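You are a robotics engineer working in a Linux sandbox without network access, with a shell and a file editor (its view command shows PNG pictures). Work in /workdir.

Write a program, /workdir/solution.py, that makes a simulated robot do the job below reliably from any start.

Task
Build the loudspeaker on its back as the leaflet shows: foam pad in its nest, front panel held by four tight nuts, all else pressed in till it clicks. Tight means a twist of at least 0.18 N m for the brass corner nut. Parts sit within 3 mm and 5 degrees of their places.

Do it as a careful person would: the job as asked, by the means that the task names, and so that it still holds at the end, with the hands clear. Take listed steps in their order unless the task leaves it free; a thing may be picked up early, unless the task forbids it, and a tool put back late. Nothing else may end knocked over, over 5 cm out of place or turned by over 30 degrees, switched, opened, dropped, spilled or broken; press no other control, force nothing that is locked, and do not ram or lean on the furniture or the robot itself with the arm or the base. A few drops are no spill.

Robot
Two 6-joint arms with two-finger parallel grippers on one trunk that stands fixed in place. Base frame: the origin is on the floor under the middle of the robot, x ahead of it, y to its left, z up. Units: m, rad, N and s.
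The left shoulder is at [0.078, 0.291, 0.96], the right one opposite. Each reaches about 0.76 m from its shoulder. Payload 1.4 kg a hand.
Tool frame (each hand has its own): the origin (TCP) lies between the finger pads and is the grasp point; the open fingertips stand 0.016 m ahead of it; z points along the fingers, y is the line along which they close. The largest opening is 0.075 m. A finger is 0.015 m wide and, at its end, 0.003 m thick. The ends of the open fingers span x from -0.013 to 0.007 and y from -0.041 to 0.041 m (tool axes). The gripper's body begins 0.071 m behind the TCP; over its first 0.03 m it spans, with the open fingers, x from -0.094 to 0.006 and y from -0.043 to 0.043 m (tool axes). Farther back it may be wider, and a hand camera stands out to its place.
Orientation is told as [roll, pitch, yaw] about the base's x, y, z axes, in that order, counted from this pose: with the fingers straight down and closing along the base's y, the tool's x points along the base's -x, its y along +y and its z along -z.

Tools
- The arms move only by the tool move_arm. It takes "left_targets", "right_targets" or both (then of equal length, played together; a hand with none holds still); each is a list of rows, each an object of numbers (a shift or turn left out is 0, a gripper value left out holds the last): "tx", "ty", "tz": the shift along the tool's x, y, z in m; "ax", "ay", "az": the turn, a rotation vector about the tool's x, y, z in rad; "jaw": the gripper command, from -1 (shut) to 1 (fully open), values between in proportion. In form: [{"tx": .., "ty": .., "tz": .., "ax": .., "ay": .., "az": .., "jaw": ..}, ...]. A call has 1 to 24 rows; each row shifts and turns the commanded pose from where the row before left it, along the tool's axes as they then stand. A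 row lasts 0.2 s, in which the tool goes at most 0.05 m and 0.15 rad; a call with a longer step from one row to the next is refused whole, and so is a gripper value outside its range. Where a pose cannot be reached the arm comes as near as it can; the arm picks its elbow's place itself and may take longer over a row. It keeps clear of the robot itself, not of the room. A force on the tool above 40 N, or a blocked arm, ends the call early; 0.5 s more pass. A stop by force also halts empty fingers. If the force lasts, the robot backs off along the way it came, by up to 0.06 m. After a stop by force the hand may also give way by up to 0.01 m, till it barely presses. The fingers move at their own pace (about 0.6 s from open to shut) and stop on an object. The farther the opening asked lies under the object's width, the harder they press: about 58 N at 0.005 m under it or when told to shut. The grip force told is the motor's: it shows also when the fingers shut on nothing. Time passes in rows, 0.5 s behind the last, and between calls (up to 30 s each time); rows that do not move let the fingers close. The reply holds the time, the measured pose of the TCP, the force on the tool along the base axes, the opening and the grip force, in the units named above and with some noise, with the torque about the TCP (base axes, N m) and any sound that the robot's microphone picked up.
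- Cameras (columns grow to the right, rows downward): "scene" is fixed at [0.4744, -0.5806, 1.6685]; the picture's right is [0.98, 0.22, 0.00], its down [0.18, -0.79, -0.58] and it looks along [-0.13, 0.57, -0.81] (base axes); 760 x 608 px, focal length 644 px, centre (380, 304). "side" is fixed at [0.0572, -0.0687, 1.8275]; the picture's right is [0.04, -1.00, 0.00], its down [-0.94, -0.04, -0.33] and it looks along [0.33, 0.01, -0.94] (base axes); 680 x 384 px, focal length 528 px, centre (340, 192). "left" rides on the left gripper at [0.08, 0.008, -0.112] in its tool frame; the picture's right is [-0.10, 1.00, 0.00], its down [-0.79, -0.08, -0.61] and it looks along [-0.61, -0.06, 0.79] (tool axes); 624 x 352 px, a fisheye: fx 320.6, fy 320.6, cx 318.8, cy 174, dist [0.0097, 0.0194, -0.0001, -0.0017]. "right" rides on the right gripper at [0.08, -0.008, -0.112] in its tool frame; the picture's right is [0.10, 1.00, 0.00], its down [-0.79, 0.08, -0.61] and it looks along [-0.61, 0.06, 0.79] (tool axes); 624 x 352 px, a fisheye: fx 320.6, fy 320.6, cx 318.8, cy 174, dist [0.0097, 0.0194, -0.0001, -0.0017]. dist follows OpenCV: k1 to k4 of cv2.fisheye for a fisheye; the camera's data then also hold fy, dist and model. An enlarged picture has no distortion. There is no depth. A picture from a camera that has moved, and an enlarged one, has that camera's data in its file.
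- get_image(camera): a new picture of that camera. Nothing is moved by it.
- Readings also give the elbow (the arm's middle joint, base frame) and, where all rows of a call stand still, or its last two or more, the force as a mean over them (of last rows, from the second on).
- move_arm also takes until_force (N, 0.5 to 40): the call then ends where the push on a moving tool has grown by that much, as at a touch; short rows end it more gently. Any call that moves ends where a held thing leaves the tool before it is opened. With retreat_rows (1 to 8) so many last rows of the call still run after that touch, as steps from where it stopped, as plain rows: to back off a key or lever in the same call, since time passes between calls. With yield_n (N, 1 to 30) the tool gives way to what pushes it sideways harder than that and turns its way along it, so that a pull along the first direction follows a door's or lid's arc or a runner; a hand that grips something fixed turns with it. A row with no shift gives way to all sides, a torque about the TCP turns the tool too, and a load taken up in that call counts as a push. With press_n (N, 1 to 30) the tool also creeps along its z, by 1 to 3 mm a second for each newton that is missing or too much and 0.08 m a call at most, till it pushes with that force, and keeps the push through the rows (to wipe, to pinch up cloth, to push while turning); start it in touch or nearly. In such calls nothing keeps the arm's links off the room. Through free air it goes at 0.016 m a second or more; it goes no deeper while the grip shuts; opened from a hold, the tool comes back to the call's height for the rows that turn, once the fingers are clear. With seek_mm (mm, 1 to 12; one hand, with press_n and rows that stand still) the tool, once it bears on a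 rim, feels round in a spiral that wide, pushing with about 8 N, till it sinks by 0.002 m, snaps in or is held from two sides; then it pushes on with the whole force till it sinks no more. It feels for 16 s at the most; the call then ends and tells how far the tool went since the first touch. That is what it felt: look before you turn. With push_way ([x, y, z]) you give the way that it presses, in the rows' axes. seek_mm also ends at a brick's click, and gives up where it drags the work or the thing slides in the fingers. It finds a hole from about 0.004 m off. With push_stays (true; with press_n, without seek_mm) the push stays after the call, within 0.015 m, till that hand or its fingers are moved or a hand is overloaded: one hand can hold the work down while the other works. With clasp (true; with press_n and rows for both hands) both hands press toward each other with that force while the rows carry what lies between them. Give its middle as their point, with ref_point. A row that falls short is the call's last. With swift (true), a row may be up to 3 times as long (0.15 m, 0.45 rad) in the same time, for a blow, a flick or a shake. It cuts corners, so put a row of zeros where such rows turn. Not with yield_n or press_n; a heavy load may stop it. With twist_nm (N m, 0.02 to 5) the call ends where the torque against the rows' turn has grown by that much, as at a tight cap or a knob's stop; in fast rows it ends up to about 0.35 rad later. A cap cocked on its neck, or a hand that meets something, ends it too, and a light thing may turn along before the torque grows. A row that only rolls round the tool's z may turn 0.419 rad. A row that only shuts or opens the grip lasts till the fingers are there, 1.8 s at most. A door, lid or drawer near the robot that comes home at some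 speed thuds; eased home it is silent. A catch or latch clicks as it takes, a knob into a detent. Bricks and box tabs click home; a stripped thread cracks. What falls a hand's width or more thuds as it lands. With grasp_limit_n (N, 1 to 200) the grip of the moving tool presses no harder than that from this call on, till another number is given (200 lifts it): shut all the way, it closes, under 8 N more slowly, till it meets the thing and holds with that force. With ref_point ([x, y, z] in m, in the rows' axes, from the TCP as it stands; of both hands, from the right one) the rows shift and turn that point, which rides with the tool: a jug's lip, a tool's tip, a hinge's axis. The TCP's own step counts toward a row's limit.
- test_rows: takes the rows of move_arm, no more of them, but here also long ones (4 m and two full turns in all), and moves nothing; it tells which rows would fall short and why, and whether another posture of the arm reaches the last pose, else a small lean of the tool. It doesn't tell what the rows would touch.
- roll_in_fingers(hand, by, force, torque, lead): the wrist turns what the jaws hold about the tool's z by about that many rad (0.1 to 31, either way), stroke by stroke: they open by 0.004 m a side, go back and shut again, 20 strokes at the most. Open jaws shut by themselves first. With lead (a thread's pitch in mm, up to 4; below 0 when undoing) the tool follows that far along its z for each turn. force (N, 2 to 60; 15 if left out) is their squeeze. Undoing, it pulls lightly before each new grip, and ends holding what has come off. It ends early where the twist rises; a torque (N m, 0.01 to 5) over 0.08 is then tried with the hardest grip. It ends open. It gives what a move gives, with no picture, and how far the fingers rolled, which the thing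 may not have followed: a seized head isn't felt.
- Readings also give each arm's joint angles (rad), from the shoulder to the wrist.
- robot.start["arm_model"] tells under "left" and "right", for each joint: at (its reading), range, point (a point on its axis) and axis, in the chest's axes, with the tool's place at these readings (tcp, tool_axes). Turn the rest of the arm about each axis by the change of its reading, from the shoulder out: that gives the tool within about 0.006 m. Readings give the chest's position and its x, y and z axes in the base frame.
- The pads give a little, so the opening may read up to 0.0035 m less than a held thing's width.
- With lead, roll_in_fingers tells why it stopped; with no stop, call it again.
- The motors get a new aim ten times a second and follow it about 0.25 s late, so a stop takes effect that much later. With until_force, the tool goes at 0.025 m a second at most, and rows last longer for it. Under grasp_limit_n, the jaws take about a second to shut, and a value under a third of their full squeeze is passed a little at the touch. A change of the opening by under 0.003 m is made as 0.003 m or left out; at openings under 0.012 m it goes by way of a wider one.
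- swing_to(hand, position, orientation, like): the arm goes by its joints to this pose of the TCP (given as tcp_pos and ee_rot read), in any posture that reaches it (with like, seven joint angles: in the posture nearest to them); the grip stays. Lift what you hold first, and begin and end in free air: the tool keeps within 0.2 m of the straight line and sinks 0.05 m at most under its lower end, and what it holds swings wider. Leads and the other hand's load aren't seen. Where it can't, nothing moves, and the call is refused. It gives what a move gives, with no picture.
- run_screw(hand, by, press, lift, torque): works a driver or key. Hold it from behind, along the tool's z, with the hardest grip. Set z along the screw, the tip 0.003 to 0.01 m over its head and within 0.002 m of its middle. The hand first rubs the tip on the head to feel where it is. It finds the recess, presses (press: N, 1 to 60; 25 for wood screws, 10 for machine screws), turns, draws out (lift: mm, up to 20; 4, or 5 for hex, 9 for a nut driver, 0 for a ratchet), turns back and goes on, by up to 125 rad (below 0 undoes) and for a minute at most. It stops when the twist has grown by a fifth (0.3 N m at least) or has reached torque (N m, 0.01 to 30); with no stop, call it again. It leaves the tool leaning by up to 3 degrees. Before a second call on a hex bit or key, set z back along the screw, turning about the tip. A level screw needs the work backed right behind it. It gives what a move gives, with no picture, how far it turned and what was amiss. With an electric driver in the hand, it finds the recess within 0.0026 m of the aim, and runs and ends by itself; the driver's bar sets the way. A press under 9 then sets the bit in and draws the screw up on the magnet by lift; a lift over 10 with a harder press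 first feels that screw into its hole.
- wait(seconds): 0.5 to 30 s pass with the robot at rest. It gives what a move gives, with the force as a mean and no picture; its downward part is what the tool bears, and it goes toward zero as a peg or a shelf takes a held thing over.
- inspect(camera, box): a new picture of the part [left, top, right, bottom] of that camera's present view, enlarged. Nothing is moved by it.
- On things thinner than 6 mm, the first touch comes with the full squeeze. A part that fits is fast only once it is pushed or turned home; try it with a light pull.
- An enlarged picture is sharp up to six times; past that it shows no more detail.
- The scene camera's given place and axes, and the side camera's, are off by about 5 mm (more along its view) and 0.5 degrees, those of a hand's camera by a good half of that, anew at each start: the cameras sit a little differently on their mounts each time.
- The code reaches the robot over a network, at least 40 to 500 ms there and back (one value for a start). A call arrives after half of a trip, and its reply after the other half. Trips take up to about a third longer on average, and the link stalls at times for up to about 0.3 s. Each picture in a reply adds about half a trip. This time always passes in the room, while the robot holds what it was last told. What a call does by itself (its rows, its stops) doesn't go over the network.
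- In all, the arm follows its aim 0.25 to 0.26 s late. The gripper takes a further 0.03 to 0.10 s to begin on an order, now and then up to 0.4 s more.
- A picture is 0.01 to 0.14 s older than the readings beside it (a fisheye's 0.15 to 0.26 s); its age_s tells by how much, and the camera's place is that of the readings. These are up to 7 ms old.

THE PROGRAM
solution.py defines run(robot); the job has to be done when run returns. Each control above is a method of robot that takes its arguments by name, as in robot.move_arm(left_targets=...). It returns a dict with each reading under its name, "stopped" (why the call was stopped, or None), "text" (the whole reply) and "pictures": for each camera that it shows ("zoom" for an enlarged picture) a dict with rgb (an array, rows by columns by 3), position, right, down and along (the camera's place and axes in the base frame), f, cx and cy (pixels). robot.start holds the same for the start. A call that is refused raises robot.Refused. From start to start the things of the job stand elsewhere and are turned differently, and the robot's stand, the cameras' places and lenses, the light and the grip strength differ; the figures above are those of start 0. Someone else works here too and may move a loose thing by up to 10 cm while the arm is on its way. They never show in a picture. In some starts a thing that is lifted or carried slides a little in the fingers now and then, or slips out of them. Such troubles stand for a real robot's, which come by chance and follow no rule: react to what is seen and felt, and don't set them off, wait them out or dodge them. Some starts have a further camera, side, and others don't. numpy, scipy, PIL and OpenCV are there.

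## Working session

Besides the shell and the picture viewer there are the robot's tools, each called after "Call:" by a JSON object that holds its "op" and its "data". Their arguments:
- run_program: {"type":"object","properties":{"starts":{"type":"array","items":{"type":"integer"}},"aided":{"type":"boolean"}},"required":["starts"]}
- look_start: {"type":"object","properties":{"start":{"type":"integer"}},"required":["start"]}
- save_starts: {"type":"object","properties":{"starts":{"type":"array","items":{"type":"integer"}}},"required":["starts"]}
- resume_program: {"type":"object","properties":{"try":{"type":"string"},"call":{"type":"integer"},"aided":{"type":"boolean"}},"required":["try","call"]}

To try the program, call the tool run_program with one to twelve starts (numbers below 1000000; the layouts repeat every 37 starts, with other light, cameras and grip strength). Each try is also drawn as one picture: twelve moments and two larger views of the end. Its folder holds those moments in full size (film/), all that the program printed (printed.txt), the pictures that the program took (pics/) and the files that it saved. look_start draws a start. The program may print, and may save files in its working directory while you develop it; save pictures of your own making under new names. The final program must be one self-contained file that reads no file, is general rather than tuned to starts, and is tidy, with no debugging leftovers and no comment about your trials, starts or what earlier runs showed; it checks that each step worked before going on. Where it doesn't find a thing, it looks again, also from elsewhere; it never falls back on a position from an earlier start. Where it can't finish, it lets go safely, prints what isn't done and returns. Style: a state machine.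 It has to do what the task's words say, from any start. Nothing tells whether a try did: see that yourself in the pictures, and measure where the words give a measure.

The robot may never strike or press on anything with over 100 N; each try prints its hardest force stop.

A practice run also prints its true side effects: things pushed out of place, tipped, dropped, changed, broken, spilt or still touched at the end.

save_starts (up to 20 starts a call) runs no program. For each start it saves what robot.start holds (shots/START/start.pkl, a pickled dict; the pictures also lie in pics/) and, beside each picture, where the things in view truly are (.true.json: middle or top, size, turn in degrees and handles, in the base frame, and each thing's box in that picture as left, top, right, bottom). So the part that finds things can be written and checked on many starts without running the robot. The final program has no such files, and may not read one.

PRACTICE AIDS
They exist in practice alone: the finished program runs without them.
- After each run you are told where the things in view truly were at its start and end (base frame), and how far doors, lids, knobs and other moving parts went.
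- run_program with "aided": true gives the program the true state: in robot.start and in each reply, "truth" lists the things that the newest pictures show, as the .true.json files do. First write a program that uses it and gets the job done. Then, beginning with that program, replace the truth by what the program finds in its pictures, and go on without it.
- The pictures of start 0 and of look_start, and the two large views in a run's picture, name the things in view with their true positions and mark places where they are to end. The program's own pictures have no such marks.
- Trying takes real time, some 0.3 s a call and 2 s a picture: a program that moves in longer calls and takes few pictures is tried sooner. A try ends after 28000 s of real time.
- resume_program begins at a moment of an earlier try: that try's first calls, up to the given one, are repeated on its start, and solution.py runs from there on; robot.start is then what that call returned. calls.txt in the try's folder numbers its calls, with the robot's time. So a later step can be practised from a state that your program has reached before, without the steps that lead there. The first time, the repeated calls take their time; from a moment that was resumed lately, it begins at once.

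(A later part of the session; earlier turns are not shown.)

```bash
cd /workdir && cat src/40_arm*
```

```text
# ---------------------------------------------------------------- one arm

JOINTS = [0, 1, 3, 4, 5, 6]
SQUARE = np.array([0, 0, np.pi / 2, 0, np.pi / 2, 0])
STIFFNESS = np.array([80.0, 80, 80, 10, 10, 10])
LINK_MASS = np.array([1.3, 0.9, 0.45, 0.4, 0.7])
MAX_OPENING = 0.075
# Calibration: joint zeros, sag, backlash, shift and tilt of the base, shift and tilt of the hand.
CAL_SPREAD = np.r_[[.02, .02, .02, .04, .05, .06], [1e-6, 1e-3, 3e-3, 6e-3, 8e-3, 1e-6], [1e-6] * 3, .012, 1e-6, 1e-6,
                   [7e-4] * 6, [.012] * 3, [.015] * 2, [.004] * 3, [.004] * 2]
CAL_USUAL = np.r_[[0] * 6, [0, 1e-3, 2e-3, 5e-3, 5e-3, 0], [0] * 3, .008, 0, 0,
                  [-2.2e-3, -1.3e-3, -2e-4, -4e-4, -1.5e-3, -1.2e-3], [0] * 10]


class Chain:
    """The kinematics of an arm as its readings tell them."""

    def __init__(self, start, side):
        model = start["arm_model"][side]
        chest = np.array(start["chest position"])
        self.range = np.array(model["range"])[JOINTS]
        self.zero = np.array(model["at"])[JOINTS]
        self.points = np.array(model["point"])[JOINTS] + chest
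        self.axes = unit(np.array(model["axis"])[JOINTS])
        u, _, vt = np.linalg.svd(np.array(model["tool_axes"]).T)
        self.tool = pose(u @ vt, np.array(model["tcp"]) + chest)
        self.tool, self.points, self.axes = self.links(SQUARE)
        self.zero = SQUARE
        self.sense = np.sign((self.axes * [Z, Y, Y, Y, Z, X]).sum(1))
        self.base, self.shoulder, elbow, pitch = self.points[:4]
        wrist = np.r_[self.points[4, :2], self.points[5, 2]]
        self.wrist_in_tool = moved(inv(self.tool), wrist)
        self.lengths = [np.linalg.norm(d) for d in (elbow - self.shoulder, pitch - elbow, wrist - pitch)]
        self.crook = np.arctan2(*(pitch - elbow)[[0, 2]])

    def links(self, q):
        """The tool's pose, and a point on each joint's axis with that axis."""
        R, p, points, axes = np.eye(3), np.zeros(3), np.empty((6, 3)), np.empty((6, 3))
        for i in range(6):
            points[i], axes[i] = R @ self.points[i] + p, R @ self.axes[i]
            R = R @ turn(self.axes[i] * (q[i] - self.zero[i]))
            p = points[i] - R @ self.points[i]
        return pose(R, p) @ self.tool, points, axes

    def jacobian(self, q):
        T, points, axes = self.links(q)
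        return T, np.vstack([np.cross(axes, T[:3, 3] - points).T, axes.T])

    def solve(self, T):
        """Joint angles for many poses at once, and how far they stay inside the arm's limits (rad)."""
        upper, fore, neck = self.lengths
        w = T[..., :3, :3] @ self.wrist_in_tool + T[..., :3, 3] - self.base
        a1 = np.arctan2(w[..., 1], w[..., 0])
        M = turn(np.multiply.outer(-a1, Z)) @ T[..., :3, :3] @ self.tool[:3, :3].T
        pitch = np.arctan2(-M[..., 2, 0], M[..., 0, 0])
        r = np.hypot(w[..., 0], w[..., 1]) - (self.shoulder - self.base)[0] - neck * np.cos(pitch)
        h = w[..., 2] - (self.shoulder - self.base)[2] + neck * np.sin(pitch)
        c = (r * r + h * h - upper ** 2 - fore ** 2) / (2 * upper * fore)
        bend = np.arccos(np.clip(c, -1, 1))
        a2 = np.arctan2(r, h) - np.arctan2(fore * np.sin(bend), upper + fore * np.cos(bend))
        a3 = bend - self.crook
        q = SQUARE + self.sense * np.stack([a1, a2, a3, wrap(pitch - a2 - a3), np.arcsin(np.clip(M[..., 1, 0], -1, 1)),
                                            np.arctan2(-M[..., 1, 2], M[..., 1, 1])], -1)
        room = np.minimum(q - self.range[:, 0], self.range[:, 1] - q)
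        room[..., 2] = np.minimum(room[..., 2], bend - 0.3 - 3 * np.maximum(c - 1, 0))
        room[..., 4] -= 0.25
        return q, room.min(-1)

    def exact(self, T):
        q = self.solve(T)[0]
        C, J = self.jacobian(q)
        return q + np.linalg.solve(J.T @ J + 1e-6 * np.eye(6), J.T @ gap(C, T))

    def weight(self, q, load):
        """The torque that the arm's own weight and a load (N) put on each joint."""
        T, p, axes = self.links(q)
        middles = np.array([(p[1] + p[2]) / 2, (p[2] + p[3]) / 2, p[4], p[5], moved(T, [-0.044, 0, -0.09]), T[:3, 3]])
        weights = np.r_[9.81 * LINK_MASS, load]
        levers = np.array([weights[max(i - 1, 0):] @ (middles[max(i - 1, 0):] - p[i]) for i in range(6)])
        return levers[:, 0] * axes[:, 1] - levers[:, 1] * axes[:, 0]


class Calibration:
    """Where the hand truly is at given joint readings, learnt from what its camera sees."""

    def __init__(self, chain):
        self.chain, self.values, self.seen = chain, CAL_USUAL.copy(), []
        self.cov, self.load = np.diag(CAL_SPREAD ** 2), 0.0

    def terms(self, q, slack):
        torque = self.chain.weight(q, self.load)
        return np.hstack([np.eye(6), np.diag(torque), np.diag(np.tanh(torque / 0.03)), np.diag(slack)])

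    def ends(self):
        v = self.values
        R = turn(np.r_[v[27:29], 0])
        base = pose(R, v[24:27] + self.chain.shoulder - R @ self.chain.shoulder)
        return base, pose(turn(np.r_[v[32:34], 0]), v[29:32])

    def true(self, q, slack):
        base, hand = self.ends()
        return base @ self.chain.links(q + self.terms(q, slack) @ self.values[:24])[0] @ hand

    def rough_joints(self, T):
        """Joint readings for many true poses, sag and backlash left out, with the room to the limits."""
        base, hand = self.ends()
        q, room = self.chain.solve(inv(base) @ T @ inv(hand))
        q = q - self.values[:6]
        return q, np.minimum(room, np.minimum(q - self.chain.range[:, 0], self.chain.range[:, 1] - q).min(-1))

    def joints(self, T, slack):
        base, hand = self.ends()
        true = q = self.chain.exact(inv(base) @ T @ inv(hand))
        for _ in range(2):
            q = true - self.terms(q, slack) @ self.values[:24]
        return q

    def slopes(self, q, slack):
        T, J = self.chain.jacobian(q + self.values[:6])
        lever = T[:3, 3] - self.chain.shoulder
        return np.c_[J @ self.terms(q, slack), np.eye(6)[:, :3], np.r_[np.cross(X, lever), X], np.r_[np.cross(Y, lever), Y],
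                     np.r_[T[:3, :3], np.zeros((3, 3))], np.r_[np.zeros((3, 2)), T[:3, :2]]]

    def doubt(self, q, slack):
        """Covariance of the hand's true pose."""
        A = self.slopes(q, slack)
        return A @ self.cov @ A.T + np.diag([5e-4] * 3 + [2e-3] * 3) ** 2

    def learn(self, q, slack, T, cov):
        self.seen.append((q, slack, T, np.linalg.inv(cov + np.diag([3e-4] * 3 + [1.2e-3] * 3) ** 2)))
        for rounds in range(4):
            H = np.diag(CAL_SPREAD ** -2.0)
            g = H @ (CAL_USUAL - self.values)
            for q, slack, T, W in self.seen:
                A, e = self.slopes(q, slack), gap(self.true(q, slack), T)
                W = W / (1 + (e @ W @ e / 25 if rounds else 0))
                H, g = H + A.T @ W @ A, g + A.T @ W @ e
            self.cov = np.linalg.inv(H)
            self.values = self.values + self.cov @ g


class Link:
    """Calls the robot's controls and counts the clicks that its microphone picks up."""

    def __init__(self, robot):
        self.robot, self.start, self.clicks = robot, robot.start, 0

    def __call__(self, control, **arguments):
        try:
            reply = getattr(self.robot, control)(**arguments)
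        except self.robot.Refused as refusal:
            raise Stopped(str(refusal)) from None
        self.clicks += any(line.startswith("heard") and ("snap" in line or "click" in line)
                           for line in reply["text"].splitlines())
        return reply


# A moving joint trails its command by its sag plus or minus its play (rad); both are learnt on the way.
USUAL_SAG = np.array([0, -3.5, -3, 0, 0, 0]) * 1e-3
USUAL_PLAY = np.array([7.5, 25, 14, 16, 12.5, 13]) * 1e-3
WRIST_LAG, BREAKAWAY = np.array([0, 0, 0, 0.45, 0.45, 0.45]), 0.012
LIFT, FINE_JOINTS = 1, [1, 3, 4, 5]
STILL = np.zeros(6)
ZOOMS = {"wide": 210, "normal": 160, "close": 100}


def jaw(opening):
    return float(np.clip(2 * opening / MAX_OPENING - 1, -1, 1))


class Arm:
    """Moves one arm by its joints, allowing for their friction, and takes pictures with its camera."""

    def __init__(self, link, side):
        self.link, self.side, self.sign = link, side, 1 if side == "left" else -1
        self.chain = Chain(link.start, side)
        self.calibration = Calibration(self.chain)
        self.q = None
        self.read(link.start)
        self.aim, self.way, self.adrift = self.q.copy(), STILL, True
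        self.sag, self.play_width = USUAL_SAG.copy(), USUAL_PLAY.copy()
        picture = link.start["pictures"][side]
        self.camera = inv(self.reading) @ View(picture).T
        self.lens = picture["f"], picture["cx"], picture["cy"], np.array(picture["rgb"].shape[1::-1])
        self.grip_frame, self.finger_doubt, self.barred = np.eye(4), 6.0, []
        self.held, self.H = None, None

    def read(self, reply):
        side = self.side
        self.reading = pose(Rotation.from_euler("xyz", reply[f"{side}_ee_rot"]).as_matrix() @ FINGERS_DOWN,
                            reply[f"{side}_tcp_pos"])
        before, self.q = self.q, self.chain.exact(self.reading)
        if before is not None:
            pulled = self.aim - self.q - self.lead(STILL)
            self.way = np.where((np.abs(self.q - before) > 0.002) | (np.abs(pulled) > 0.7 * self.play_width),
                                np.sign(pulled), self.way)
        self.force, self.torque = np.array(reply[f"{side}_force"]), np.array(reply[f"{side}_ft_torque"])
        self.opening = reply[f"{side}_gripper_width"]

    @property
    def T(self):
        """Where the hand truly is."""
        return self.calibration.true(self.q, self.way) @ self.grip_frame

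    @property
    def eye(self):
        """The camera's place in the hand's axes."""
        return (inv(self.grip_frame) @ self.camera)[:3, 3]

    def hulls(self):
        """Boxes round the arm's links."""
        joints = np.vstack([self.chain.links(self.q)[1][1:], moved(self.T, [self.eye, -0.04 * (X + Z)])])
        cube = 0.05 * grid((-1, 1), (-1, 1), (-1, 1))
        return [np.vstack([a + cube, b + cube]) for a, b in zip(joints, joints[1:])]

    def joints(self, T, way=STILL):
        return self.calibration.joints(T @ inv(self.grip_frame), way)

    def rates(self, point):
        """How a point of the hand (tool axes) shifts and turns with each joint."""
        T, J = self.chain.jacobian(self.q)
        return np.vstack([J[:3] + np.cross(J[3:].T, T[:3, :3] @ point).T, J[3:]])

    def bearing(self, force, point=np.zeros(3)):
        """How far the commands must lead the joints for the hand to push with this force at this point."""
        return self.rates(point)[:3].T @ force / STIFFNESS

    def lead(self, way):
        return self.sag + way * self.play_width + self.bearing(self.calibration.load * Z)

    def rows(self, aims, pace):
        """Rows for move_arm along straight lines in joint space, each with the aim that it ends at."""
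        rows = []
        for last, aim in zip([self.aim] + aims, aims):
            count, size = 1, np.inf
            while size > pace:
                path = np.linspace(last, aim, count + 1)
                poses = np.array([self.chain.links(q)[0] for q in path])
                steps = inv(poses[:-1]) @ poses[1:]
                shifts, turns = steps[:, :3, 3], rotvec(steps[:, :3, :3])
                size = max(np.linalg.norm(shifts, axis=1).max() / 0.048, np.linalg.norm(turns, axis=1).max() / 0.145,
                           np.abs(aim - last).max() / count / 0.17)
                count = max(count + 1, int(count * size / pace))
            rows += [(q, dict(zip(("tx", "ty", "tz", "ax", "ay", "az"), values)))
                     for q, values in zip(path[1:], np.c_[shifts, turns].tolist())]
        return rows

    def send(self, rows, **options):
        for first in range(0, len(rows), 24):
            batch = rows[first:first + 24]
            reply = self.link("move_arm", **{f"{self.side}_targets": [row for _, row in batch]}, **options)
            self.aim = batch[-1][0]
            self.read(reply)
            if reply["stopped"] or "out of reach" in reply["text"]:
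                self.aim, self.adrift = self.q + self.lead(STILL), True
                raise Stopped(reply["stopped"]) if reply["stopped"] else OutOfReach("a pose is out of the arm's reach")

    def play(self, aims, rest=0, pace=1.0, opening=None, then=None, **options):
        """Commands the joints through the aims, then rests; the fingers go to `opening` at first and `then` in the rest."""
        rows = self.rows(list(aims) + [aims[-1]] * rest, pace)
        if opening is not None:
            rows[0][1]["jaw"] = jaw(opening)
        if then is not None:
            rows[-rest][1].update(jaw=jaw(then), tx=1e-5)
        self.send(rows, **options)

    def anchor(self):
        """Sets the command anew after a stop, in free air."""
        T = self.chain.links(self.aim)[0]
        angles = Rotation.from_matrix(T[:3, :3] @ FINGERS_DOWN).as_euler("xyz")
        self.read(self.link("swing_to", hand=self.side, position=T[:3, 3].tolist(), orientation=angles.tolist(),
                            like=np.insert(self.aim, 2, 0).tolist()))
        self.adrift = False

    def follow(self, path, rest=2, pace=1.0, free=True, **options):
        """Takes the joints along a path, each command leading its joint by what friction holds back."""
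        aims, way, run = [], STILL, STILL
        for last, q in zip([self.q] + list(path), path):
            step = q - last
            now = np.where(np.abs(step) > 0.0008, np.sign(step), way)
            run, way = np.abs(step) + run * (now == way), now
            if not aims:
                aims.append(last + self.lead(0.8 * way))
            aims.append(q + self.lead(way))
        self.play(aims, rest, pace, **options)
        if free and rest >= 2 and not self.adrift:
            miss = np.where(run > 0.012, np.clip(path[-1] - self.q, -0.015, 0.015), 0)
            self.sag = self.sag + 0.25 * miss + 0.05 * (USUAL_SAG - self.sag)
            self.play_width = np.clip(self.play_width + 0.12 * way * miss, 0.5 * USUAL_PLAY, 2 * USUAL_PLAY)

    def glide(self, T, **options):
        """Takes the hand to T on a straight line."""
        far = gap(self.T, T)
        count = int(max(np.linalg.norm(far[:3]) / 0.016, np.linalg.norm(far[3:]) / 0.08)) + 1
        way = np.sign(self.joints(T) - self.q)
        self.follow([self.joints(P, way) for P in blend(self.T, T, np.arange(1, count + 1) / count)], **options)

    def sweep(self, poses, push=0.0):
        """Aims that take the hand briskly through the poses, pushing down with so many newtons."""
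        path = np.array([self.joints(T) for T in poses])
        speeds = np.gradient(path, axis=0)
        ways = np.tanh(speeds / np.abs(speeds).max() / 0.015)
        speeds[[0, -1]] *= [[0.5], [0]]
        return [q + self.lead(way) + WRIST_LAG * speed + self.bearing(-Z * push) for q, way, speed in zip(path, ways, speeds)]

    def lifted(self, q, height):
        """The joints with the hand higher: straight up as far as the arm reaches, then by the shoulder alone."""
        T, heights = self.chain.links(q)[0], np.linspace(height, 0, 9)
        straight = heights[np.argmax(np.r_[self.chain.solve(shift(np.outer(heights[:-1], Z)) @ T)[1] > 0.02, True])]
        q = self.chain.exact(shift(0, 0, straight) @ T) if straight else q.copy()
        q[LIFT] += (height - straight) / self.chain.jacobian(q)[1][2, LIFT]
        return q

    def rise(self, height):
        self.follow([self.lifted(self.q, height * part) for part in (0.25, 0.5, 0.75, 1)], pace=0.5)
        if self.adrift:
            self.anchor()

    def fine_step(self, point, move, angle):
        """The turns of the shoulder's lift and the wrist that shift a point of the hand and turn it about the upright."""
        rates, step = self.rates(point), np.zeros(6)
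        if angle is None:
            step[FINE_JOINTS[:3]] = np.linalg.solve(rates[:3, FINE_JOINTS[:3]], move)
        else:
            step[FINE_JOINTS] = np.linalg.solve(rates[[0, 1, 2, 5]][:, FINE_JOINTS], np.r_[move, angle])
        return step, np.abs(step) * (np.linalg.norm(rates[:3], axis=0) + 0.1 * np.abs(rates[5]))

    def trim(self, point, goal, within, R=None, above=(0, 0), tries=6):
        """Brings a point of the hand (tool axes) to the goal and, if R is given, the hand to that heading.

        The point may stay within the heights `above` the goal, on the arc along which the shoulder will lower it.
        """
        extra, last = STILL, STILL
        for _ in range(tries):
            step, effect = self.fine_step(point, goal - moved(self.T, point), None if R is None else rotvec(R @ self.T[:3, :3].T)[2])
            rate = self.rates(point)[2, LIFT]
            height = -step[LIFT] * rate
            level = above[0] - 2 * within < height < above[1] + 2 * within
            step[LIFT], effect[LIFT] = 0 if level else (np.mean(above) - height) / rate, 0 if level else np.inf
            if np.linalg.norm(effect) < within:
                return
            step *= effect > 0.5 * within
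            extra = np.where(step * last > 0, extra + 0.7 * step, 0)
            aim = self.q + step + extra + self.lead(np.sign(step))
            self.play([(aim + self.q + self.lead(np.sign(step) * 0.5)) / 2, aim], rest=2)
            last = step

    def touch_down(self, q, point, depth):
        """Lifts the hand, and lowers it through the joint angles q till a point of it is so much deeper or meets something.

        The wrist takes a run-up, always from the same side, so that it stops at the same distance from its command.
        """
        lift, wrist = np.eye(6)[LIFT], np.eye(6)[3] + np.eye(6)[4]
        down = lift / abs(self.rates(point)[2, LIFT])
        high, ready = q - 0.011 * down + self.lead(-lift), q + self.lead(lift + wrist)
        self.play([high] * 2 + [high - wrist * (0.025 + self.play_width)] * 2 + [high] + [high + wrist * self.play_width] * 3
                  + [ready - 0.008 * down, ready, ready + depth * down + BREAKAWAY * lift], rest=2)

    def lower(self, point, depth):
        """Lowers the hand by the shoulder alone, which leaves the wrist at rest."""
        step = np.zeros(6)
        step[LIFT] = -depth / self.rates(point)[2, LIFT]
        self.follow([self.q + step], pace=0.1, free=False)

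    def rub(self, point, move, angle, force, drag):
        """Slides a point of the hand sideways against a drag (N), while it bears down with a light force."""
        step = self.fine_step(point, move, angle)[0]
        step[LIFT] = 0
        way = np.sign(step)
        way[LIFT] = -np.sign(self.rates(point)[2, LIFT])
        base, pull = self.q + self.lead(way) + self.bearing(-Z * force, point), self.bearing(drag * unit(move), point)
        self.play([base + pull / 2 - 0.3 * np.sign(step) * self.play_width, base + pull + step / 2, base + pull + step], rest=1)

    def push(self, point, force):
        """Pushes straight down at a point of the hand."""
        ahead = self.bearing(-Z * force, point)
        aim = self.q + ahead + self.lead(np.sign(ahead) * (np.abs(ahead) > 0.004))
        self.play([(self.aim + aim) / 2, aim], rest=1)

    def relax(self):
        self.play([self.q + self.lead(STILL)], rest=1, pace=0.3)

    def set_opening(self, opening, **options):
        self.play([self.aim], opening=opening, **options)

    def look(self, zoom="normal", at=None):
        """A picture from the hand's camera, centred on a point if one is given."""
        f, cx, cy, size = self.lens
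        hand, middle = self.calibration.true(self.q, self.way), np.array([cx, cy])
        if at is not None:
            c = moved(inv(hand @ self.camera), at)
            middle = middle + f * unit(c[:2]) * np.arctan2(np.linalg.norm(c[:2]), c[2])
        half = np.array([ZOOMS[zoom], 60])
        middle = np.clip(middle, half, size - half)
        box = np.r_[middle - half, middle + half].round().astype(int).tolist()
        view = View(self.link("inspect", camera=self.side, box=box)["pictures"]["zoom"])
        view.in_hand = inv(self.reading) @ view.T
        view.T = hand @ view.in_hand
        view.cover([moved(self.T, hull) for hull in hand_hulls(self.opening, self.finger_doubt)])
        return view

    def learn_from(self, view, landmarks):
        """Corrects the calibration, and the view's pose, by things whose places are known."""
        hand = self.calibration.true(self.q, self.way)
        twists = np.linalg.cholesky(self.calibration.doubt(self.q, self.way))
        found = fit_hard([view], landmarks, hand[:3, 3], twists)
        view.blurred.clear()
        if found.score < 0.6 or found.count < 50:
            return False
        self.calibration.learn(self.q, self.way, inv(found.move) @ hand, np.linalg.inv(found.information + np.eye(6)))
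        view.T = inv(found.move) @ view.T
        return True

    def find_fingers(self, views):
        """Learns where the fingers are from views that show them open."""
        views = [copy(view) for view in views]
        for view in views:
            view.T, view.free, view.blurred = view.in_hand, np.ones_like(view.free), {}
        found = fit_hard(views, [(finger_shape(), np.eye(4))], np.zeros(3), spreads(np.eye(3) * 0.004, np.eye(3) * 0.003))
        if found.score > 0.5:
            self.grip_frame, self.finger_doubt = found.move, 1.5
        return found.score > 0.5
```

```bash
cd /workdir && cat src/70_builder*
```

```text
# ---------------------------------------------------------------- the state machine

State = Enum("State", "SURVEY CHOOSE SEARCH LOOK PLAN PICK SET_DOWN INSERT CHECK PRESS SCREW TIGHTEN RECOVER FINISH DONE")
MAX_TROUBLES, MAX_STATES = 14, 120
PRESS_FORCES = (4, 9, 15, 21, 27, 32)
RUNNING_GRIP, SEATING_TWIST, TIGHT_TWIST = 14, 0.15, 0.36
FREE_THREAD, NUT_STIFFNESS = 0.006, 1.5


class Step:
    """A step of the leaflet, and how it has gone so far."""

    def __init__(self, name, seat):
        self.name, self.seat = name, shift(np.array(seat) * MM)
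        self.troubles = self.states = self.searches = self.presses = self.deliveries = self.false_stops = 0
        self.clicks, self.last_seen, self.stroke, self.unconfirmed = None, None, None, False


class Builder:
    """Each state is a method that does one thing, checks it and returns the next state."""

    def __init__(self, robot):
        self.bench, self.steps = Bench(robot), [Step(*step) for step in LEAFLET]
        self.thing = self.move = self.trouble = None
        self.final = self.aside = self.surveyed = False

    @property
    def scene(self):
        return self.bench.scene

    @property
    def step(self):
        return self.steps[0]

    @property
    def seat(self):
        return self.scene.cabinet.T @ self.step.seat

    @property
    def clicked(self):
        return self.thing.kind.clicks and self.step.clicks is not None and self.bench.link.clicks > self.step.clicks

    def run(self, state=State.SURVEY):
        while state is not State.DONE:
            try:
                state = self.enter(state)
            except Exception as trouble:
                self.trouble, state = trouble, State.RECOVER
                self.step.troubles += 1

    def enter(self, state):
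        if self.steps:
            self.step.states += 1
            if self.step.states > MAX_STATES or self.step.troubles > MAX_TROUBLES:
                state = State.FINISH
        return getattr(self, state.name.lower())()

    def survey(self):
        """Finds the board, learns where the hands truly are, and finds the parts."""
        self.bench.find_board()
        views = self.bench.calibrate()
        self.bench.take_stock(views + self.bench.tiles(), [step.name for step in self.steps])
        self.surveyed = True
        return State.CHOOSE

    def choose(self):
        """Takes up the leaflet's next step with the handiest part for it."""
        if not self.steps:
            return State.FINISH
        things = self.scene.loose(self.step.name)
        if not things:
            return State.SEARCH
        self.thing = min(things, key=lambda thing: thing.failures + np.linalg.norm(thing.middle - self.seat[:3, 3]))
        self.aside = False
        return State.LOOK

    def search(self):
        """Looks for a missing part: round the place where it was last seen, and next time all over the table."""
        bench, step = self.bench, self.step
        step.searches += 1
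        if step.last_seen is not None and step.searches % 2:
            views = bench.views_round(step.last_seen)
        else:
            views = [view for arm in bench.arms for view in bench.outlooks(arm)] + bench.tiles()
            self.scene.things = [thing for thing in self.scene.things if thing.seated or thing is self.scene.panel]
            step.troubles += 2
            if step.searches > 3:
                bench.mirages.clear()
        bench.take_stock(views, [step.name for step in self.steps])
        return State.CHOOSE

    def look(self):
        """Finds how the part lies; of the capacitor also which end is the silver one."""
        bench, thing = self.bench, self.thing
        if thing.misses > 2 or not (bench.examine(thing) or bench.examine(thing, unit(Z + np.cross(Z, bench.arm.T[:3, 0])))):
            self.scene.things.remove(thing)
            bench.mirages.append((thing.kind, thing.middle))
            self.step.last_seen = thing.middle
            return State.SEARCH
        if thing.kind.name == "capacitor":
            near = thing.T[:3, 2] * np.sign(thing.T[:3, 2] @ (bench.arm.chain.base - thing.middle))
            for end in (near, -near):
                if thing.up < 0.5:
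                    bench.examine(thing, unit(end + 0.5 * Z))
        return State.PLAN

    def plan(self):
        """Plans the part's next move. If there is none, another part is tried, or a neighbour is put aside."""
        thing = self.thing
        self.step.deliveries = self.step.presses = 0
        try:
            self.move, self.final = plan_move(self.scene, self.bench.arms, thing, None if self.aside else self.seat)
        except NoWay as trouble:
            thing.failures += 1
            self.trouble, self.step.troubles = trouble, self.step.troubles + 1
            near = [other for other in self.scene.things if not other.seated and other.failures < thing.failures
                    and other is not self.scene.panel and np.linalg.norm(other.middle - thing.middle) < other.kind.reach + 0.07]
            if self.aside or not near or any(other.failures < thing.failures for other in self.scene.loose(self.step.name)):
                return State.CHOOSE
            self.thing, self.aside = min(near, key=lambda other: np.linalg.norm(other.middle - thing.middle)), True
            return State.LOOK
        return State.PICK

    def pick(self):
        """Looks once more from just above the part, grips it and lifts it."""
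        bench, thing, move, planned = self.bench, self.thing, self.move, self.thing.T
        arm, kind = move.arm, thing.kind
        bench.travel(arm, shift(0, 0, PICK_LIFT) @ move.pick.T, move.pick.opening)
        self.step.unconfirmed = not bench.sight_resting(arm, thing) and not self.step.unconfirmed
        T = bench.goal = thing.T @ inv(planned) @ move.pick.T
        change = gap(move.pick.T, T)
        if self.step.unconfirmed:
            return State.LOOK
        if np.linalg.norm(change[:3]) > 0.005 or np.linalg.norm(change[3:]) > 10 * DEG:
            return State.PLAN
        arm.glide(shift(0, 0, 0.012) @ T)
        arm.glide(T, pace=0.3)
        arm.trim(np.zeros(3), T[:3, 3], 0.0012, tries=3)
        arm.set_opening(0, grasp_limit_n=kind.grip)
        if not 0.55 * move.width < arm.opening < move.width + 0.007:
            thing.misses += 1
            raise Lost(f"the fingers missed the {kind.name}")
        thing.T = pinched(thing, move.G, arm.T)
        if not kind.soft:
            bench.sight_resting(arm, thing, tilt=0.02)
        arm.held, arm.H, arm.calibration.load = thing, inv(arm.T) @ thing.T, kind.weight
        arm.rise(PICK_LIFT)
        self.check_hold()
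        return State.INSERT if self.final else State.SET_DOWN

    def check_hold(self):
        if self.move.arm.opening < 0.5 * self.move.width:
            raise Trouble(f"the {self.thing.kind.name} has slipped out of the fingers")

    def hand_for(self, T):
        """The hand's pose, as near as may be to the planned one, that puts the held part at T."""
        kind, H, planned = self.thing.kind, self.move.arm.H, self.move.place.T
        if kind.turns:
            return min(T @ kind.spins() @ inv(H), key=lambda hand: np.linalg.norm(gap(hand, planned)[3:]))
        R = swing((planned @ H)[:3, 2], T[:3, 2]) @ planned[:3, :3]
        return pose(R, moved(T, kind.middle) - R @ moved(H, kind.middle))

    def let_go(self):
        arm = self.move.arm
        arm.calibration.load = 0.0
        arm.relax()
        self.thing.T, arm.held = arm.T @ arm.H, None
        arm.set_opening(self.move.place.opening, grasp_limit_n=200)
        arm.rise(0.03)

    def set_down(self):
        """Puts the part down, to take it anew or to have it out of the way."""
        arm, kind, place = self.move.arm, self.thing.kind, self.move.place.T @ inv(self.move.G)
        self.bench.travel(arm, shift(0, 0, 0.02) @ self.hand_for(place))
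        self.check_hold()
        self.bench.sight_held(arm)
        arm.glide(shift(0, 0, 0.005) @ self.hand_for(place))
        arm.glide(shift(0, 0, -0.002) @ self.hand_for(place), pace=0.15, free=False)
        for _ in range(2):
            height = (moved(arm.T @ arm.H, kind.middle) - moved(place, kind.middle))[2]
            if height > 0.0015:
                arm.lower(arm.H[:3, 3], height + 0.001)
        if height > 0.004:
            arm.barred.append(self.bench.goal)
        self.let_go()
        self.thing.T = shift(0, 0, (moved(place, kind.middle) - self.thing.middle)[2]) @ self.thing.T
        return State.CHOOSE if self.aside else State.LOOK

    def insert(self):
        """Lines the held part up with its seat by sight, works it in and presses it home."""
        bench, step, kind, arm = self.bench, self.step, self.thing.kind, self.move.arm
        step.deliveries += 1
        step.clicks = bench.link.clicks
        bench.travel(arm, self.hand_for(shift(0, 0, kind.entry + HOVER) @ self.seat))
        self.check_hold()
        seat = self.sight_seat(arm)
        arm.glide(self.hand_for(shift(0, 0, kind.entry + 0.004) @ seat), pace=0.3)
        seat = self.sight_seat(arm)
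        (self.thread_on if kind.name == "nut" else self.fit_in)(arm, seat)
        self.let_go()
        return State.SCREW if kind.name == "nut" else State.CHECK

    def fit_in(self, arm, seat):
        kind, tip = self.thing.kind, arm.H[:3, 3]
        arm.trim(tip, seat[:3, 3] + kind.entry * Z, 0.0005, self.hand_for(seat)[:3, :3] if kind.turns else None, (0.002, 0.006))
        arm.lower(tip, moved(arm.T, tip)[2] - seat[2, 3] - max(kind.entry - 0.0045, -0.0005))
        self.work_in(seat, max(kind.entry - 0.0035, 0.0035 if kind.short else 0.002))
        arm.glide(self.hand_for(shift(0, 0, kind.short) @ seat), pace=0.15, free=False)
        self.work_in(seat, kind.short + 0.0025)
        if not kind.short:
            self.bear_on(arm, tip, PRESS_FORCES if kind.clicks else (3,))

    def thread_on(self, arm, seat):
        """Sets the held nut down on the stud's end, sees how far off it is, and sets it down anew till it drops on."""
        tip, entry = arm.H[:3, 3], self.thing.kind.entry
        q, move = arm.q, seat[:3, 3] + entry * Z - moved(arm.T, tip)
        for count in range(16):
            q = q + arm.fine_step(tip, move, None)[0]
            arm.touch_down(q, tip, entry - FREE_THREAD)
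            off = moved(arm.T, tip) - seat[:3, 3]
            if off[2] < FREE_THREAD + 0.0025 and np.linalg.norm(off[:2]) < 0.007:
                return
            off = self.bench.sight_landing(arm, self.step.seat[:3, 3] + entry * Z)
            wish = turn(Z * 2.4 * count) @ X * 0.0003 * np.sqrt(max(count - 3, 0))
            move = np.clip(wish - off, -0.004, 0.004) * (0.8 if count else 1)
        raise Trouble("the nut does not go on its stud")

    def sight_seat(self, arm):
        if arm.held:
            self.bench.sight_held(arm)
        return self.bench.sight_cabinet(arm, self.seat[:3, 3]) @ self.step.seat

    def work_in(self, seat, height):
        """Rubs the held part to and fro over its seat, in a widening spiral, till it has sunk to that height."""
        arm, kind, tip, drag = self.move.arm, self.thing.kind, self.move.arm.H[:3, 3], 0.2
        for count in range(24):
            here = moved(arm.T, tip)
            if here[2] - seat[2, 3] < height or self.clicked:
                return
            move = (seat[:3, 3] - here + turn(Z * 2.4 * count) @ X * 0.0005 * np.sqrt(count)) * [1, 1, 0]
            move += 0.001 * unit(move)
            angle = gap(arm.T, self.hand_for(seat))[5] + 0.0004 / kind.reach * (count % 3 - 1) if kind.turns else None
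            force = 2 + count % 4 // 3 * 2
            arm.rub(tip, move, angle, force, drag * force)
            drag = np.clip(drag + 50 * (here + move - moved(arm.T, tip)) @ unit(move), 0, 0.8)
        raise Trouble(f"the {kind.name} does not go in")

    def bear_on(self, arm, point, forces):
        """Pushes down harder and harder, till the part clicks or the hand slides off."""
        start = moved(arm.T, point)
        for force in forces:
            if self.clicked or np.linalg.norm(moved(arm.T, point) - start) > 0.007 + self.thing.kind.short + 0.0007 * force:
                break
            arm.push(point, force)
        arm.relax()

    def check(self):
        """A click tells that the part is home; without one, it is looked at."""
        bench, thing, kind = self.bench, self.thing, self.thing.kind
        if self.clicked:
            return self.done()
        arm, on_studs = bench.face(thing), thing is self.scene.panel
        seat = self.seat if on_studs else self.sight_seat(arm)
        if not bench.sight_resting(arm, thing, lift=0.003, tilt=0.03, perhaps=seat):
            return State.LOOK
        aside, above = np.linalg.norm((thing.middle - moved(seat, kind.middle))[:2]), thing.T[2, 3] - seat[2, 3]
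        turned = min(np.linalg.norm(gap(T, thing.T)[3:]) for T in seat @ kind.spins()) if kind.turns else tilt_of(thing.T)
        aside -= 0.003 * on_studs
        if not kind.clicks and aside < 0.0025 and above < 0.0025 and turned < 3.5 * DEG and tilt_of(thing.T) < 0.003 / kind.reach:
            return self.done()
        pressable = aside < 0.004 and above < kind.entry + 0.002 and turned < 15 * DEG
        return State.PRESS if pressable and self.step.presses < 3 else State.PLAN

    def press(self):
        """Presses the part home with the fingertips."""
        thing, kind, before = self.thing, self.thing.kind, self.thing.T
        self.step.presses += 1
        arm, T = plan_press(self.scene, self.bench.arms, thing)
        self.bench.travel(arm, shift(0, 0, 0.015) @ T, kind.press.opening)
        self.bench.sight_resting(arm, thing)
        T = shift((thing.T - before)[:3, 3]) @ T
        arm.glide(shift(0, 0, 0.004) @ T, pace=0.3)
        arm.trim(FINGERTIP, moved(T, FINGERTIP), 0.0008, above=(0.002, 0.004), tries=3)
        arm.glide(shift(0, 0, min(self.seat[2, 3] - thing.T[2, 3], 0)) @ T, pace=0.15, free=False)
        self.bear_on(arm, FINGERTIP, PRESS_FORCES if kind.clicks else (3, 6))
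        arm.rise(0.03)
        return State.CHECK

    def done(self):
        self.thing.T, self.thing.seated = self.seat, True
        self.steps.pop(0)
        return State.CHOOSE

    def sight_nut(self):
        """The pose of the nut's seat as the turning arm sees it, and how high the nut still stands above it."""
        nut, step = self.thing, self.step
        if step.stroke is None:
            nut.T = shift(0, 0, FREE_THREAD) @ self.seat
            step.stroke = plan_stroke(self.scene, self.bench.arms, nut, self.seat)
        stroke, arm = step.stroke, step.stroke.arm
        if arm is not self.bench.arm or np.linalg.norm(arm.T[:3, 3] - nut.middle) > 0.02:
            self.bench.travel(arm, on_nut(stroke, nut.T[:3, 3] + 0.012 * Z, stroke.middle), NUT_OPENING)
        seat = self.sight_seat(arm)
        T = shift(0, 0, nut.T[2, 3] - self.seat[2, 3]) @ seat
        found = refine([arm.look("close", at=nut.middle)], nut.kind, T, self.scene.parts(nut), 0.0003, 0.003)
        if found.score < SEEN:
            step.stroke = None
            raise Lost("the nut is not on its stud")
        height = found.T[2, 3] - seat[2, 3]
        nut.T = shift(0, 0, height) @ self.seat
        return seat, height

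    def screw(self):
        """Runs the nut down with a few strokes of a light grip, till it bears on the panel."""
        seat, height = self.sight_nut()
        stroke, arm = self.step.stroke, self.step.stroke.arm
        if height > FREE_THREAD + 0.003:
            self.step.stroke = None
            return State.PLAN
        span = stroke.first - stroke.last
        for _ in range(int(np.clip(2.5 * 2 * np.pi / span, 3, 6))):
            base = seat[:3, 3] + max(height, 0) * Z
            back = nut_arc(stroke, base, heading_of(arm.T, stroke.middle), stroke.first, hop=0.004)
            arm.play([arm.q + arm.lead(STILL)] + arm.sweep(back), rest=3, pace=2.5, opening=NUT_OPENING, then=0.015,
                     swift=True, grasp_limit_n=RUNNING_GRIP)
            try:
                arm.play(arm.sweep(nut_arc(stroke, base, stroke.first, stroke.last), push=2 if height > 0.004 else 0.5),
                         pace=2.5, swift=True, twist_nm=SEATING_TWIST + 0.04 * self.step.false_stops)
            except OutOfReach:
                raise
            except Stopped:
                self.off_nut(arm)
                return State.TIGHTEN
            height -= span / (2 * np.pi) * MM
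        self.thing.T = shift(0, 0, max(height, 0)) @ self.seat
        arm.play([arm.q + arm.lead(STILL)], rest=1, opening=NUT_OPENING)
        return State.SCREW if height > -0.001 else State.TIGHTEN

    def off_nut(self, arm):
        arm.relax()
        arm.set_opening(NUT_OPENING)
        arm.rise(0.022)

    def tighten(self):
        """Turns the nut on in small steps with the full grip, till it stands the twist."""
        seat, height = self.sight_nut()
        stroke, arm, base = self.step.stroke, self.step.stroke.arm, seat[:3, 3]
        self.step.false_stops += 1
        if height > 0.003:
            return State.SCREW
        heading, twist = min(stroke.first, stroke.middle + 50 * DEG), 0.0
        T = on_nut(stroke, base, heading)
        self.bench.travel(arm, shift(0, 0, 0.008) @ T, NUT_OPENING)
        arm.glide(T, pace=0.3)
        arm.trim(np.zeros(3), T[:3, 3], 0.0012, tries=3)
        arm.set_opening(0, grasp_limit_n=200)
        if not 0.017 < arm.opening < 0.026:
            raise Trouble("the fingers missed the nut")
        grip = inv(T) @ arm.T
        while twist < TIGHT_TWIST and heading > stroke.last:
            step = np.clip((TIGHT_TWIST + 0.05 - twist) / NUT_STIFFNESS, 2 * DEG, 10 * DEG)
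            arm.play(arm.sweep(on_nut(stroke, base, heading - step * np.array([0, 1])) @ grip)[1:], rest=2, pace=0.6)
            heading, twist = heading - step, arm.torque[2]
        holds = twist >= TIGHT_TWIST and arm.opening > 0.017
        self.off_nut(arm)
        return self.done() if holds else State.SCREW

    def recover(self):
        """Backs the hand off after a trouble, and finds the state to go on from."""
        bench, arm, trouble = self.bench, self.bench.arm, self.trouble
        print(f"{self.step.name}: {trouble}")
        arm.read(bench.link("wait", seconds=1))
        if isinstance(trouble, OutOfReach):
            arm.barred.append(bench.goal)
            self.step.stroke = None
        if arm.held and arm.opening < 0.5 * self.move.width:
            arm.held.T = self.scene.dropped(arm.held.kind, arm.T @ arm.H)
            arm.held, arm.calibration.load = None, 0.0
        arm.relax()
        if not arm.held:
            arm.set_opening(arm.opening + 0.012, grasp_limit_n=200)
        arm.rise(0.03)
        if not self.surveyed:
            self.step.troubles += 3
            return State.SURVEY
        if arm.held:
            if not self.final or self.step.deliveries > 2 or isinstance(trouble, OutOfReach):
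                self.move, self.final = self.move._replace(place=self.move.pick), False
            return State.INSERT if self.final else State.SET_DOWN
        if self.thing not in self.scene.things or self.thing.seated:
            return State.CHOOSE
        if np.linalg.norm((self.thing.T - self.seat)[:2, 3]) < 0.005 and not self.aside and not isinstance(trouble, Lost):
            return State.SCREW if self.step.name == "nut" else State.CHECK
        return State.LOOK

    def finish(self):
        """Lets go of what is still held, takes the hands clear and tells what is not done."""
        for arm in self.bench.arms:
            with suppress(Exception):
                if arm.held:
                    self.move = self.move._replace(place=self.move.pick)
                    self.set_down()
            with suppress(Exception):
                self.bench.park(arm)
        if self.steps:
            print(f"Not done: {', '.join(step.name for step in self.steps)} ({self.trouble})")
        else:
            print("The loudspeaker is built.")
        return State.DONE
```

```bash
cd /workdir && cat src/65_bench*
```

```text
# ---------------------------------------------------------------- getting about and looking

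PARKED = np.array([0.22, 0.52, 1.03])
# Where the left hand looks over the board from: mm from the board's middle, then heading, lean and bank in degrees.
OUTLOOKS = [(-60, 60, 200, -20, 5, 0), (0, 20, 150, 0, 25, 0), (-20, -40, 160, 10, 20, 10), (-130, 90, 140, 0, 10, 0),
            (10, 120, 150, -50, 30, 10), (-70, 170, 170, -60, 0, 0), (-70, 200, 160, -120, -12, 0),
            (-20, 270, 150, -75, 15, -15), (-110, 290, 190, 10, -10, 0), (-60, 400, 170, 20, -10, 0)]
SEARCH_ORDER = ("panel", "woofer", "ring", "foam", "crossover", "tweeter", "tube", "capacitor", "nut")
SEEN = 0.3


class Bench:
    """Both arms, and what they know of the table."""

    def __init__(self, robot):
        self.link, self.kinds = Link(robot), make_kinds()
        self.arms = [Arm(self.link, side) for side in ("left", "right")]
        self.fixed = {name: self.fixed_view(picture) for name, picture in robot.start["pictures"].items()
                      if name not in ("left", "right")}
        self.scene, self.arm, self.goal, self.mirages = None, self.arms[0], np.eye(4), []

    def go(self, arm, T, opening=None):
        """Takes a hand, with what it holds, to a pose by a free way."""
        self.arm, self.goal, goal = arm, T, arm.joints(T)
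        points = hand_points(max(arm.opening, opening or 0))
        if arm.held:
            points = np.vstack([points, moved(arm.H, arm.held.kind.skin)])
        up, across, down = route(arm, self.scene.relief(arm.held), goal, points) if self.scene else ([], [goal], [])
        if up:
            arm.follow(up, rest=0)
        arm.follow(across, rest=0 if down else 2, opening=opening)
        if arm.adrift:
            arm.anchor()
        if down:
            arm.follow(down)

    def park(self, *arms):
        for arm in arms:
            place = PARKED * [1, arm.sign, 1]
            T = pose(leaning(np.arctan2(*(place - arm.chain.base)[1::-1]), 5 * DEG), place)
            if np.abs(arm.joints(T) - arm.q).max() > 0.15:
                self.go(arm, T)

    def travel(self, arm, T, opening=None):
        self.park(*(other for other in self.arms if other is not arm))
        self.go(arm, T, opening)

    def fixed_view(self, picture):
        view = View(picture)
        view.cover([hull for arm in self.arms for hull in arm.hulls()] + [hull for hull, _ in trunk_shape().hulls()])
        return view

    def find_board(self):
        """Finds the board with the fixed cameras or, failing that, with those of the hands."""
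        self.scene = None
        self.park(*self.arms)
        views = [self.fixed_view(self.link("get_image", camera=name)["pictures"][name]) for name in self.fixed]
        score, board = find_board(views + list(self.fixed.values()), self.kinds, 0.007)
        for arm in self.arms:
            if score < 0.6:
                self.travel(arm, pose(leaning(-0.3 * arm.sign, 0), (0.38, 0.1 * arm.sign, 1.04)))
                score, board = max((score, board), find_board([arm.look("wide")], self.kinds, 0.05), key=lambda x: x[0])
        if score < 0.4:
            raise Trouble("the work board is not to be seen")
        self.scene = Scene(self.kinds, board)

    def outlooks(self, arm):
        """Takes a hand over its half of the board, and yields a picture from each place."""
        relief = self.scene.relief()
        changes = grid((0, -30, 30, -60, 60), (0, 10, -10, 20), (0, 30))
        for x, y, z, heading, lean, bank in OUTLOOKS:
            places = (np.array([x, y * arm.sign, z]) + changes * [1, 0, 1]) * MM
            poses = self.scene.board @ pose(leaning(heading * arm.sign * DEG, (lean + changes[:, 1]) * DEG,
                                                    bank * arm.sign * DEG), places)
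            cost = awkwardness(arm, relief, poses, MAX_OPENING, 0.02) + np.abs(changes) @ (0.03, 0.1, 0.03)
            if np.isfinite(cost.min()):
                try:
                    self.travel(arm, poses[cost.argmin()], MAX_OPENING)
                except OutOfReach:
                    arm.barred.append(self.goal)
                else:
                    yield arm.look("wide")

    def calibrate(self):
        """Learns where each hand truly is by the board and the cabinet, and returns the pictures taken for it."""
        views, landmarks = [], self.scene.parts()
        for arm in self.arms:
            arm.calibration, arm.grip_frame, arm.finger_doubt = Calibration(arm.chain), np.eye(4), 6.0
            taken = [(view, arm.learn_from(view, landmarks)) for view in self.outlooks(arm)]
            if sum(good for _, good in taken) < 4:
                raise Trouble(f"the {arm.side} camera does not make out the cabinet")
            arm.find_fingers([view for view, _ in taken[:5]])
            views += [view for view, _ in taken]
        self.scene.trunk = trunk_shape(), shift(np.mean([arm.calibration.ends()[0][:3, 3] for arm in self.arms], 0))
        return views

    def tiles(self):
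        """Enlarged pictures of the table from those fixed cameras that show the cabinet."""
        self.park(*self.arms)
        views, board = [], self.scene.board
        for name, whole in self.fixed.items():
            tiles = []
            for y in (-0.28, 0, 0.28):
                pixels = whole.project(moved(board, [0, y, 0]) + 0.21 * around(16))
                box = np.clip([pixels.min(0), pixels.max(0)], 0, whole.free.shape[::-1]).round().astype(int)
                if np.diff(box, axis=0).min() > 40:
                    tiles.append(self.fixed_view(self.link("inspect", camera=name, box=box.ravel().tolist())["pictures"]["zoom"]))
            found = fit(tiles, self.scene.parts(), board[:3, 3], spreads(np.eye(3) * 0.01, np.eye(3) * 0.01))
            for tile in tiles if found.score > 0.5 else ():
                tile.T, tile.blurred = inv(found.move) @ tile.T, {}
                views.append(tile)
        return views

    def views_round(self, point):
        """Pictures of the surroundings of a point from above, one from each side."""
        views = []
        for side in (Y, -Y):
            arm, T = viewpoint(self.scene, self.arms, point, 2.0, unit(Z + 0.4 * side))
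            self.travel(arm, T, MAX_OPENING)
            views.append(arm.look("wide", at=point))
        return views

    def take_stock(self, views, wanted):
        """Adds to the scene those of the wanted parts that it lacks and the views show."""
        for name in SEARCH_ORDER:
            kind, missing = self.kinds[name], wanted.count(name) - len(self.scene.loose(name))
            if missing > 0:
                found = [T for T, _ in search(views, self.scene, kind, missing, self.scene.things)
                         if not any(other is kind and np.linalg.norm(moved(T, kind.middle) - place) < 0.01
                                    for other, place in self.mirages)]
                for T in found[:missing]:
                    self.scene.add(kind, T)

    def face(self, thing, facing=None):
        """Brings a camera close to a part, and returns that arm."""
        arm, T = viewpoint(self.scene, self.arms, thing.middle, np.clip(thing.kind.size / 0.045, 1, 1.5), facing)
        self.travel(arm, T, MAX_OPENING)
        return arm

    def examine(self, thing, facing=None):
        """Finds the pose of a loose part from close by; tells whether the part is there."""
        scene, kind = self.scene, thing.kind
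        view, others = self.face(thing, facing).look(kind.zoom, at=thing.middle), scene.parts(thing)
        found = refine([view], kind, thing.T, others, 0.003)
        if found.score < 0.6 or thing is not scene.panel:
            spot = scene.under(thing.middle, kind)
            heights = scene.relief(thing).height(spot + grid(*[np.linspace(-1, 1, 9) * (kind.size + 0.004)] * 2))
            tilts = (False,) if np.abs(heights - spot[2]).max() < 0.002 else (False, True)
            anew = locate([view], scene, kind, spot, 0.014, others, tilts=tilts)
            found = anew if anew.score > found.score - 0.03 else found
        return self.note(thing, found, view)

    def note(self, thing, found, view):
        if found.score > SEEN:
            thing.update(found.T)
            if thing.kind.name == "capacitor":
                thing.up += silver_end(view, thing, self.scene.parts(thing))
            if thing.up < 0:
                thing.flip()
        return found.score > SEEN

    def sight_resting(self, arm, thing, lift=0.0005, tilt=0.008, perhaps=None):
        """Corrects the pose of a part from where the hand is, also trying another pose; tells whether the part is there."""
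        view, guesses = arm.look(thing.kind.zoom, at=thing.middle), [thing] + [Thing(thing.kind, perhaps)] * (perhaps is not None)
        found = [track(view, guess, self.scene.parts(thing), guess.middle, np.diag([0.001, 0.001, lift]),
                       np.diag([tilt, tilt, min(0.0012 / thing.kind.reach, 0.05)])) for guess in guesses]
        return self.note(thing, max(found, key=lambda sighting: sighting.score), view)

    def sight_held(self, arm):
        """Corrects the pose of the part in the fingers, where it may have slid."""
        thing, T = arm.held, arm.T
        thing.T = T @ arm.H
        if thing.kind.soft:
            return
        shifts = np.array([0.0003 * unit(np.cross(Z, T[:3, 1])), 0.0005 * T[:3, 1], 0.001 * Z])
        found = track(arm.look(thing.kind.zoom, at=thing.middle), thing, self.scene.parts(thing), T[:3, 3], shifts,
                      (T[:3, :3] * [0.01, 0.03, 0.01]).T)
        if found.score > 0.2:
            thing.update(found.T)
            arm.H = inv(T) @ thing.T

    def sight_landing(self, arm, place):
        """How far beside a place in the cabinet the held part has come down; its height is known, so one picture tells."""
        thing, point = arm.held, moved(self.scene.cabinet.T, place)
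        thing.T, view = arm.T @ arm.H, arm.look("normal", at=point)
        point, sight = moved(self.sight_cabinet(arm, point, view), place), thing.middle - view.eye
        T = shift(sight * (point[2] - thing.T[2, 3]) / sight[2]) @ thing.T
        found = refine([view], thing.kind, T, self.scene.parts(thing), 0.001, 1e-5, 0.02)
        return ((found.T if found.score > 0.2 else T)[:3, 3] - point) * [1, 1, 0]

    def sight_cabinet(self, arm, point, view=None):
        """Finds the cabinet anew round a point of it, and returns its pose as this arm sees it."""
        scene, view = self.scene, view or arm.look("wide" if arm.held is self.scene.panel else "normal", at=point)
        parts, others = [thing.part for thing in scene.assembly], scene.parts(*scene.assembly)
        found = fit([view], parts, point, spreads(np.diag([0.002, 0.002, 0.001]), np.diag([0.004, 0.004, 0.01])), others)
        if found.score < 0.55:
            wider = fit_hard([view], parts, point, spreads(np.diag([0.01, 0.01, 0.002]), np.diag([0.005, 0.005, 0.05])),
                             others, 0.55, 9)
            found = wider if wider.score > found.score + 0.05 else found
        if found.score < 0.35:
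            raise Trouble("the cabinet is not where it was")
        T = found.move @ scene.cabinet.T
        scene.move_assembly(T)
        return T
```

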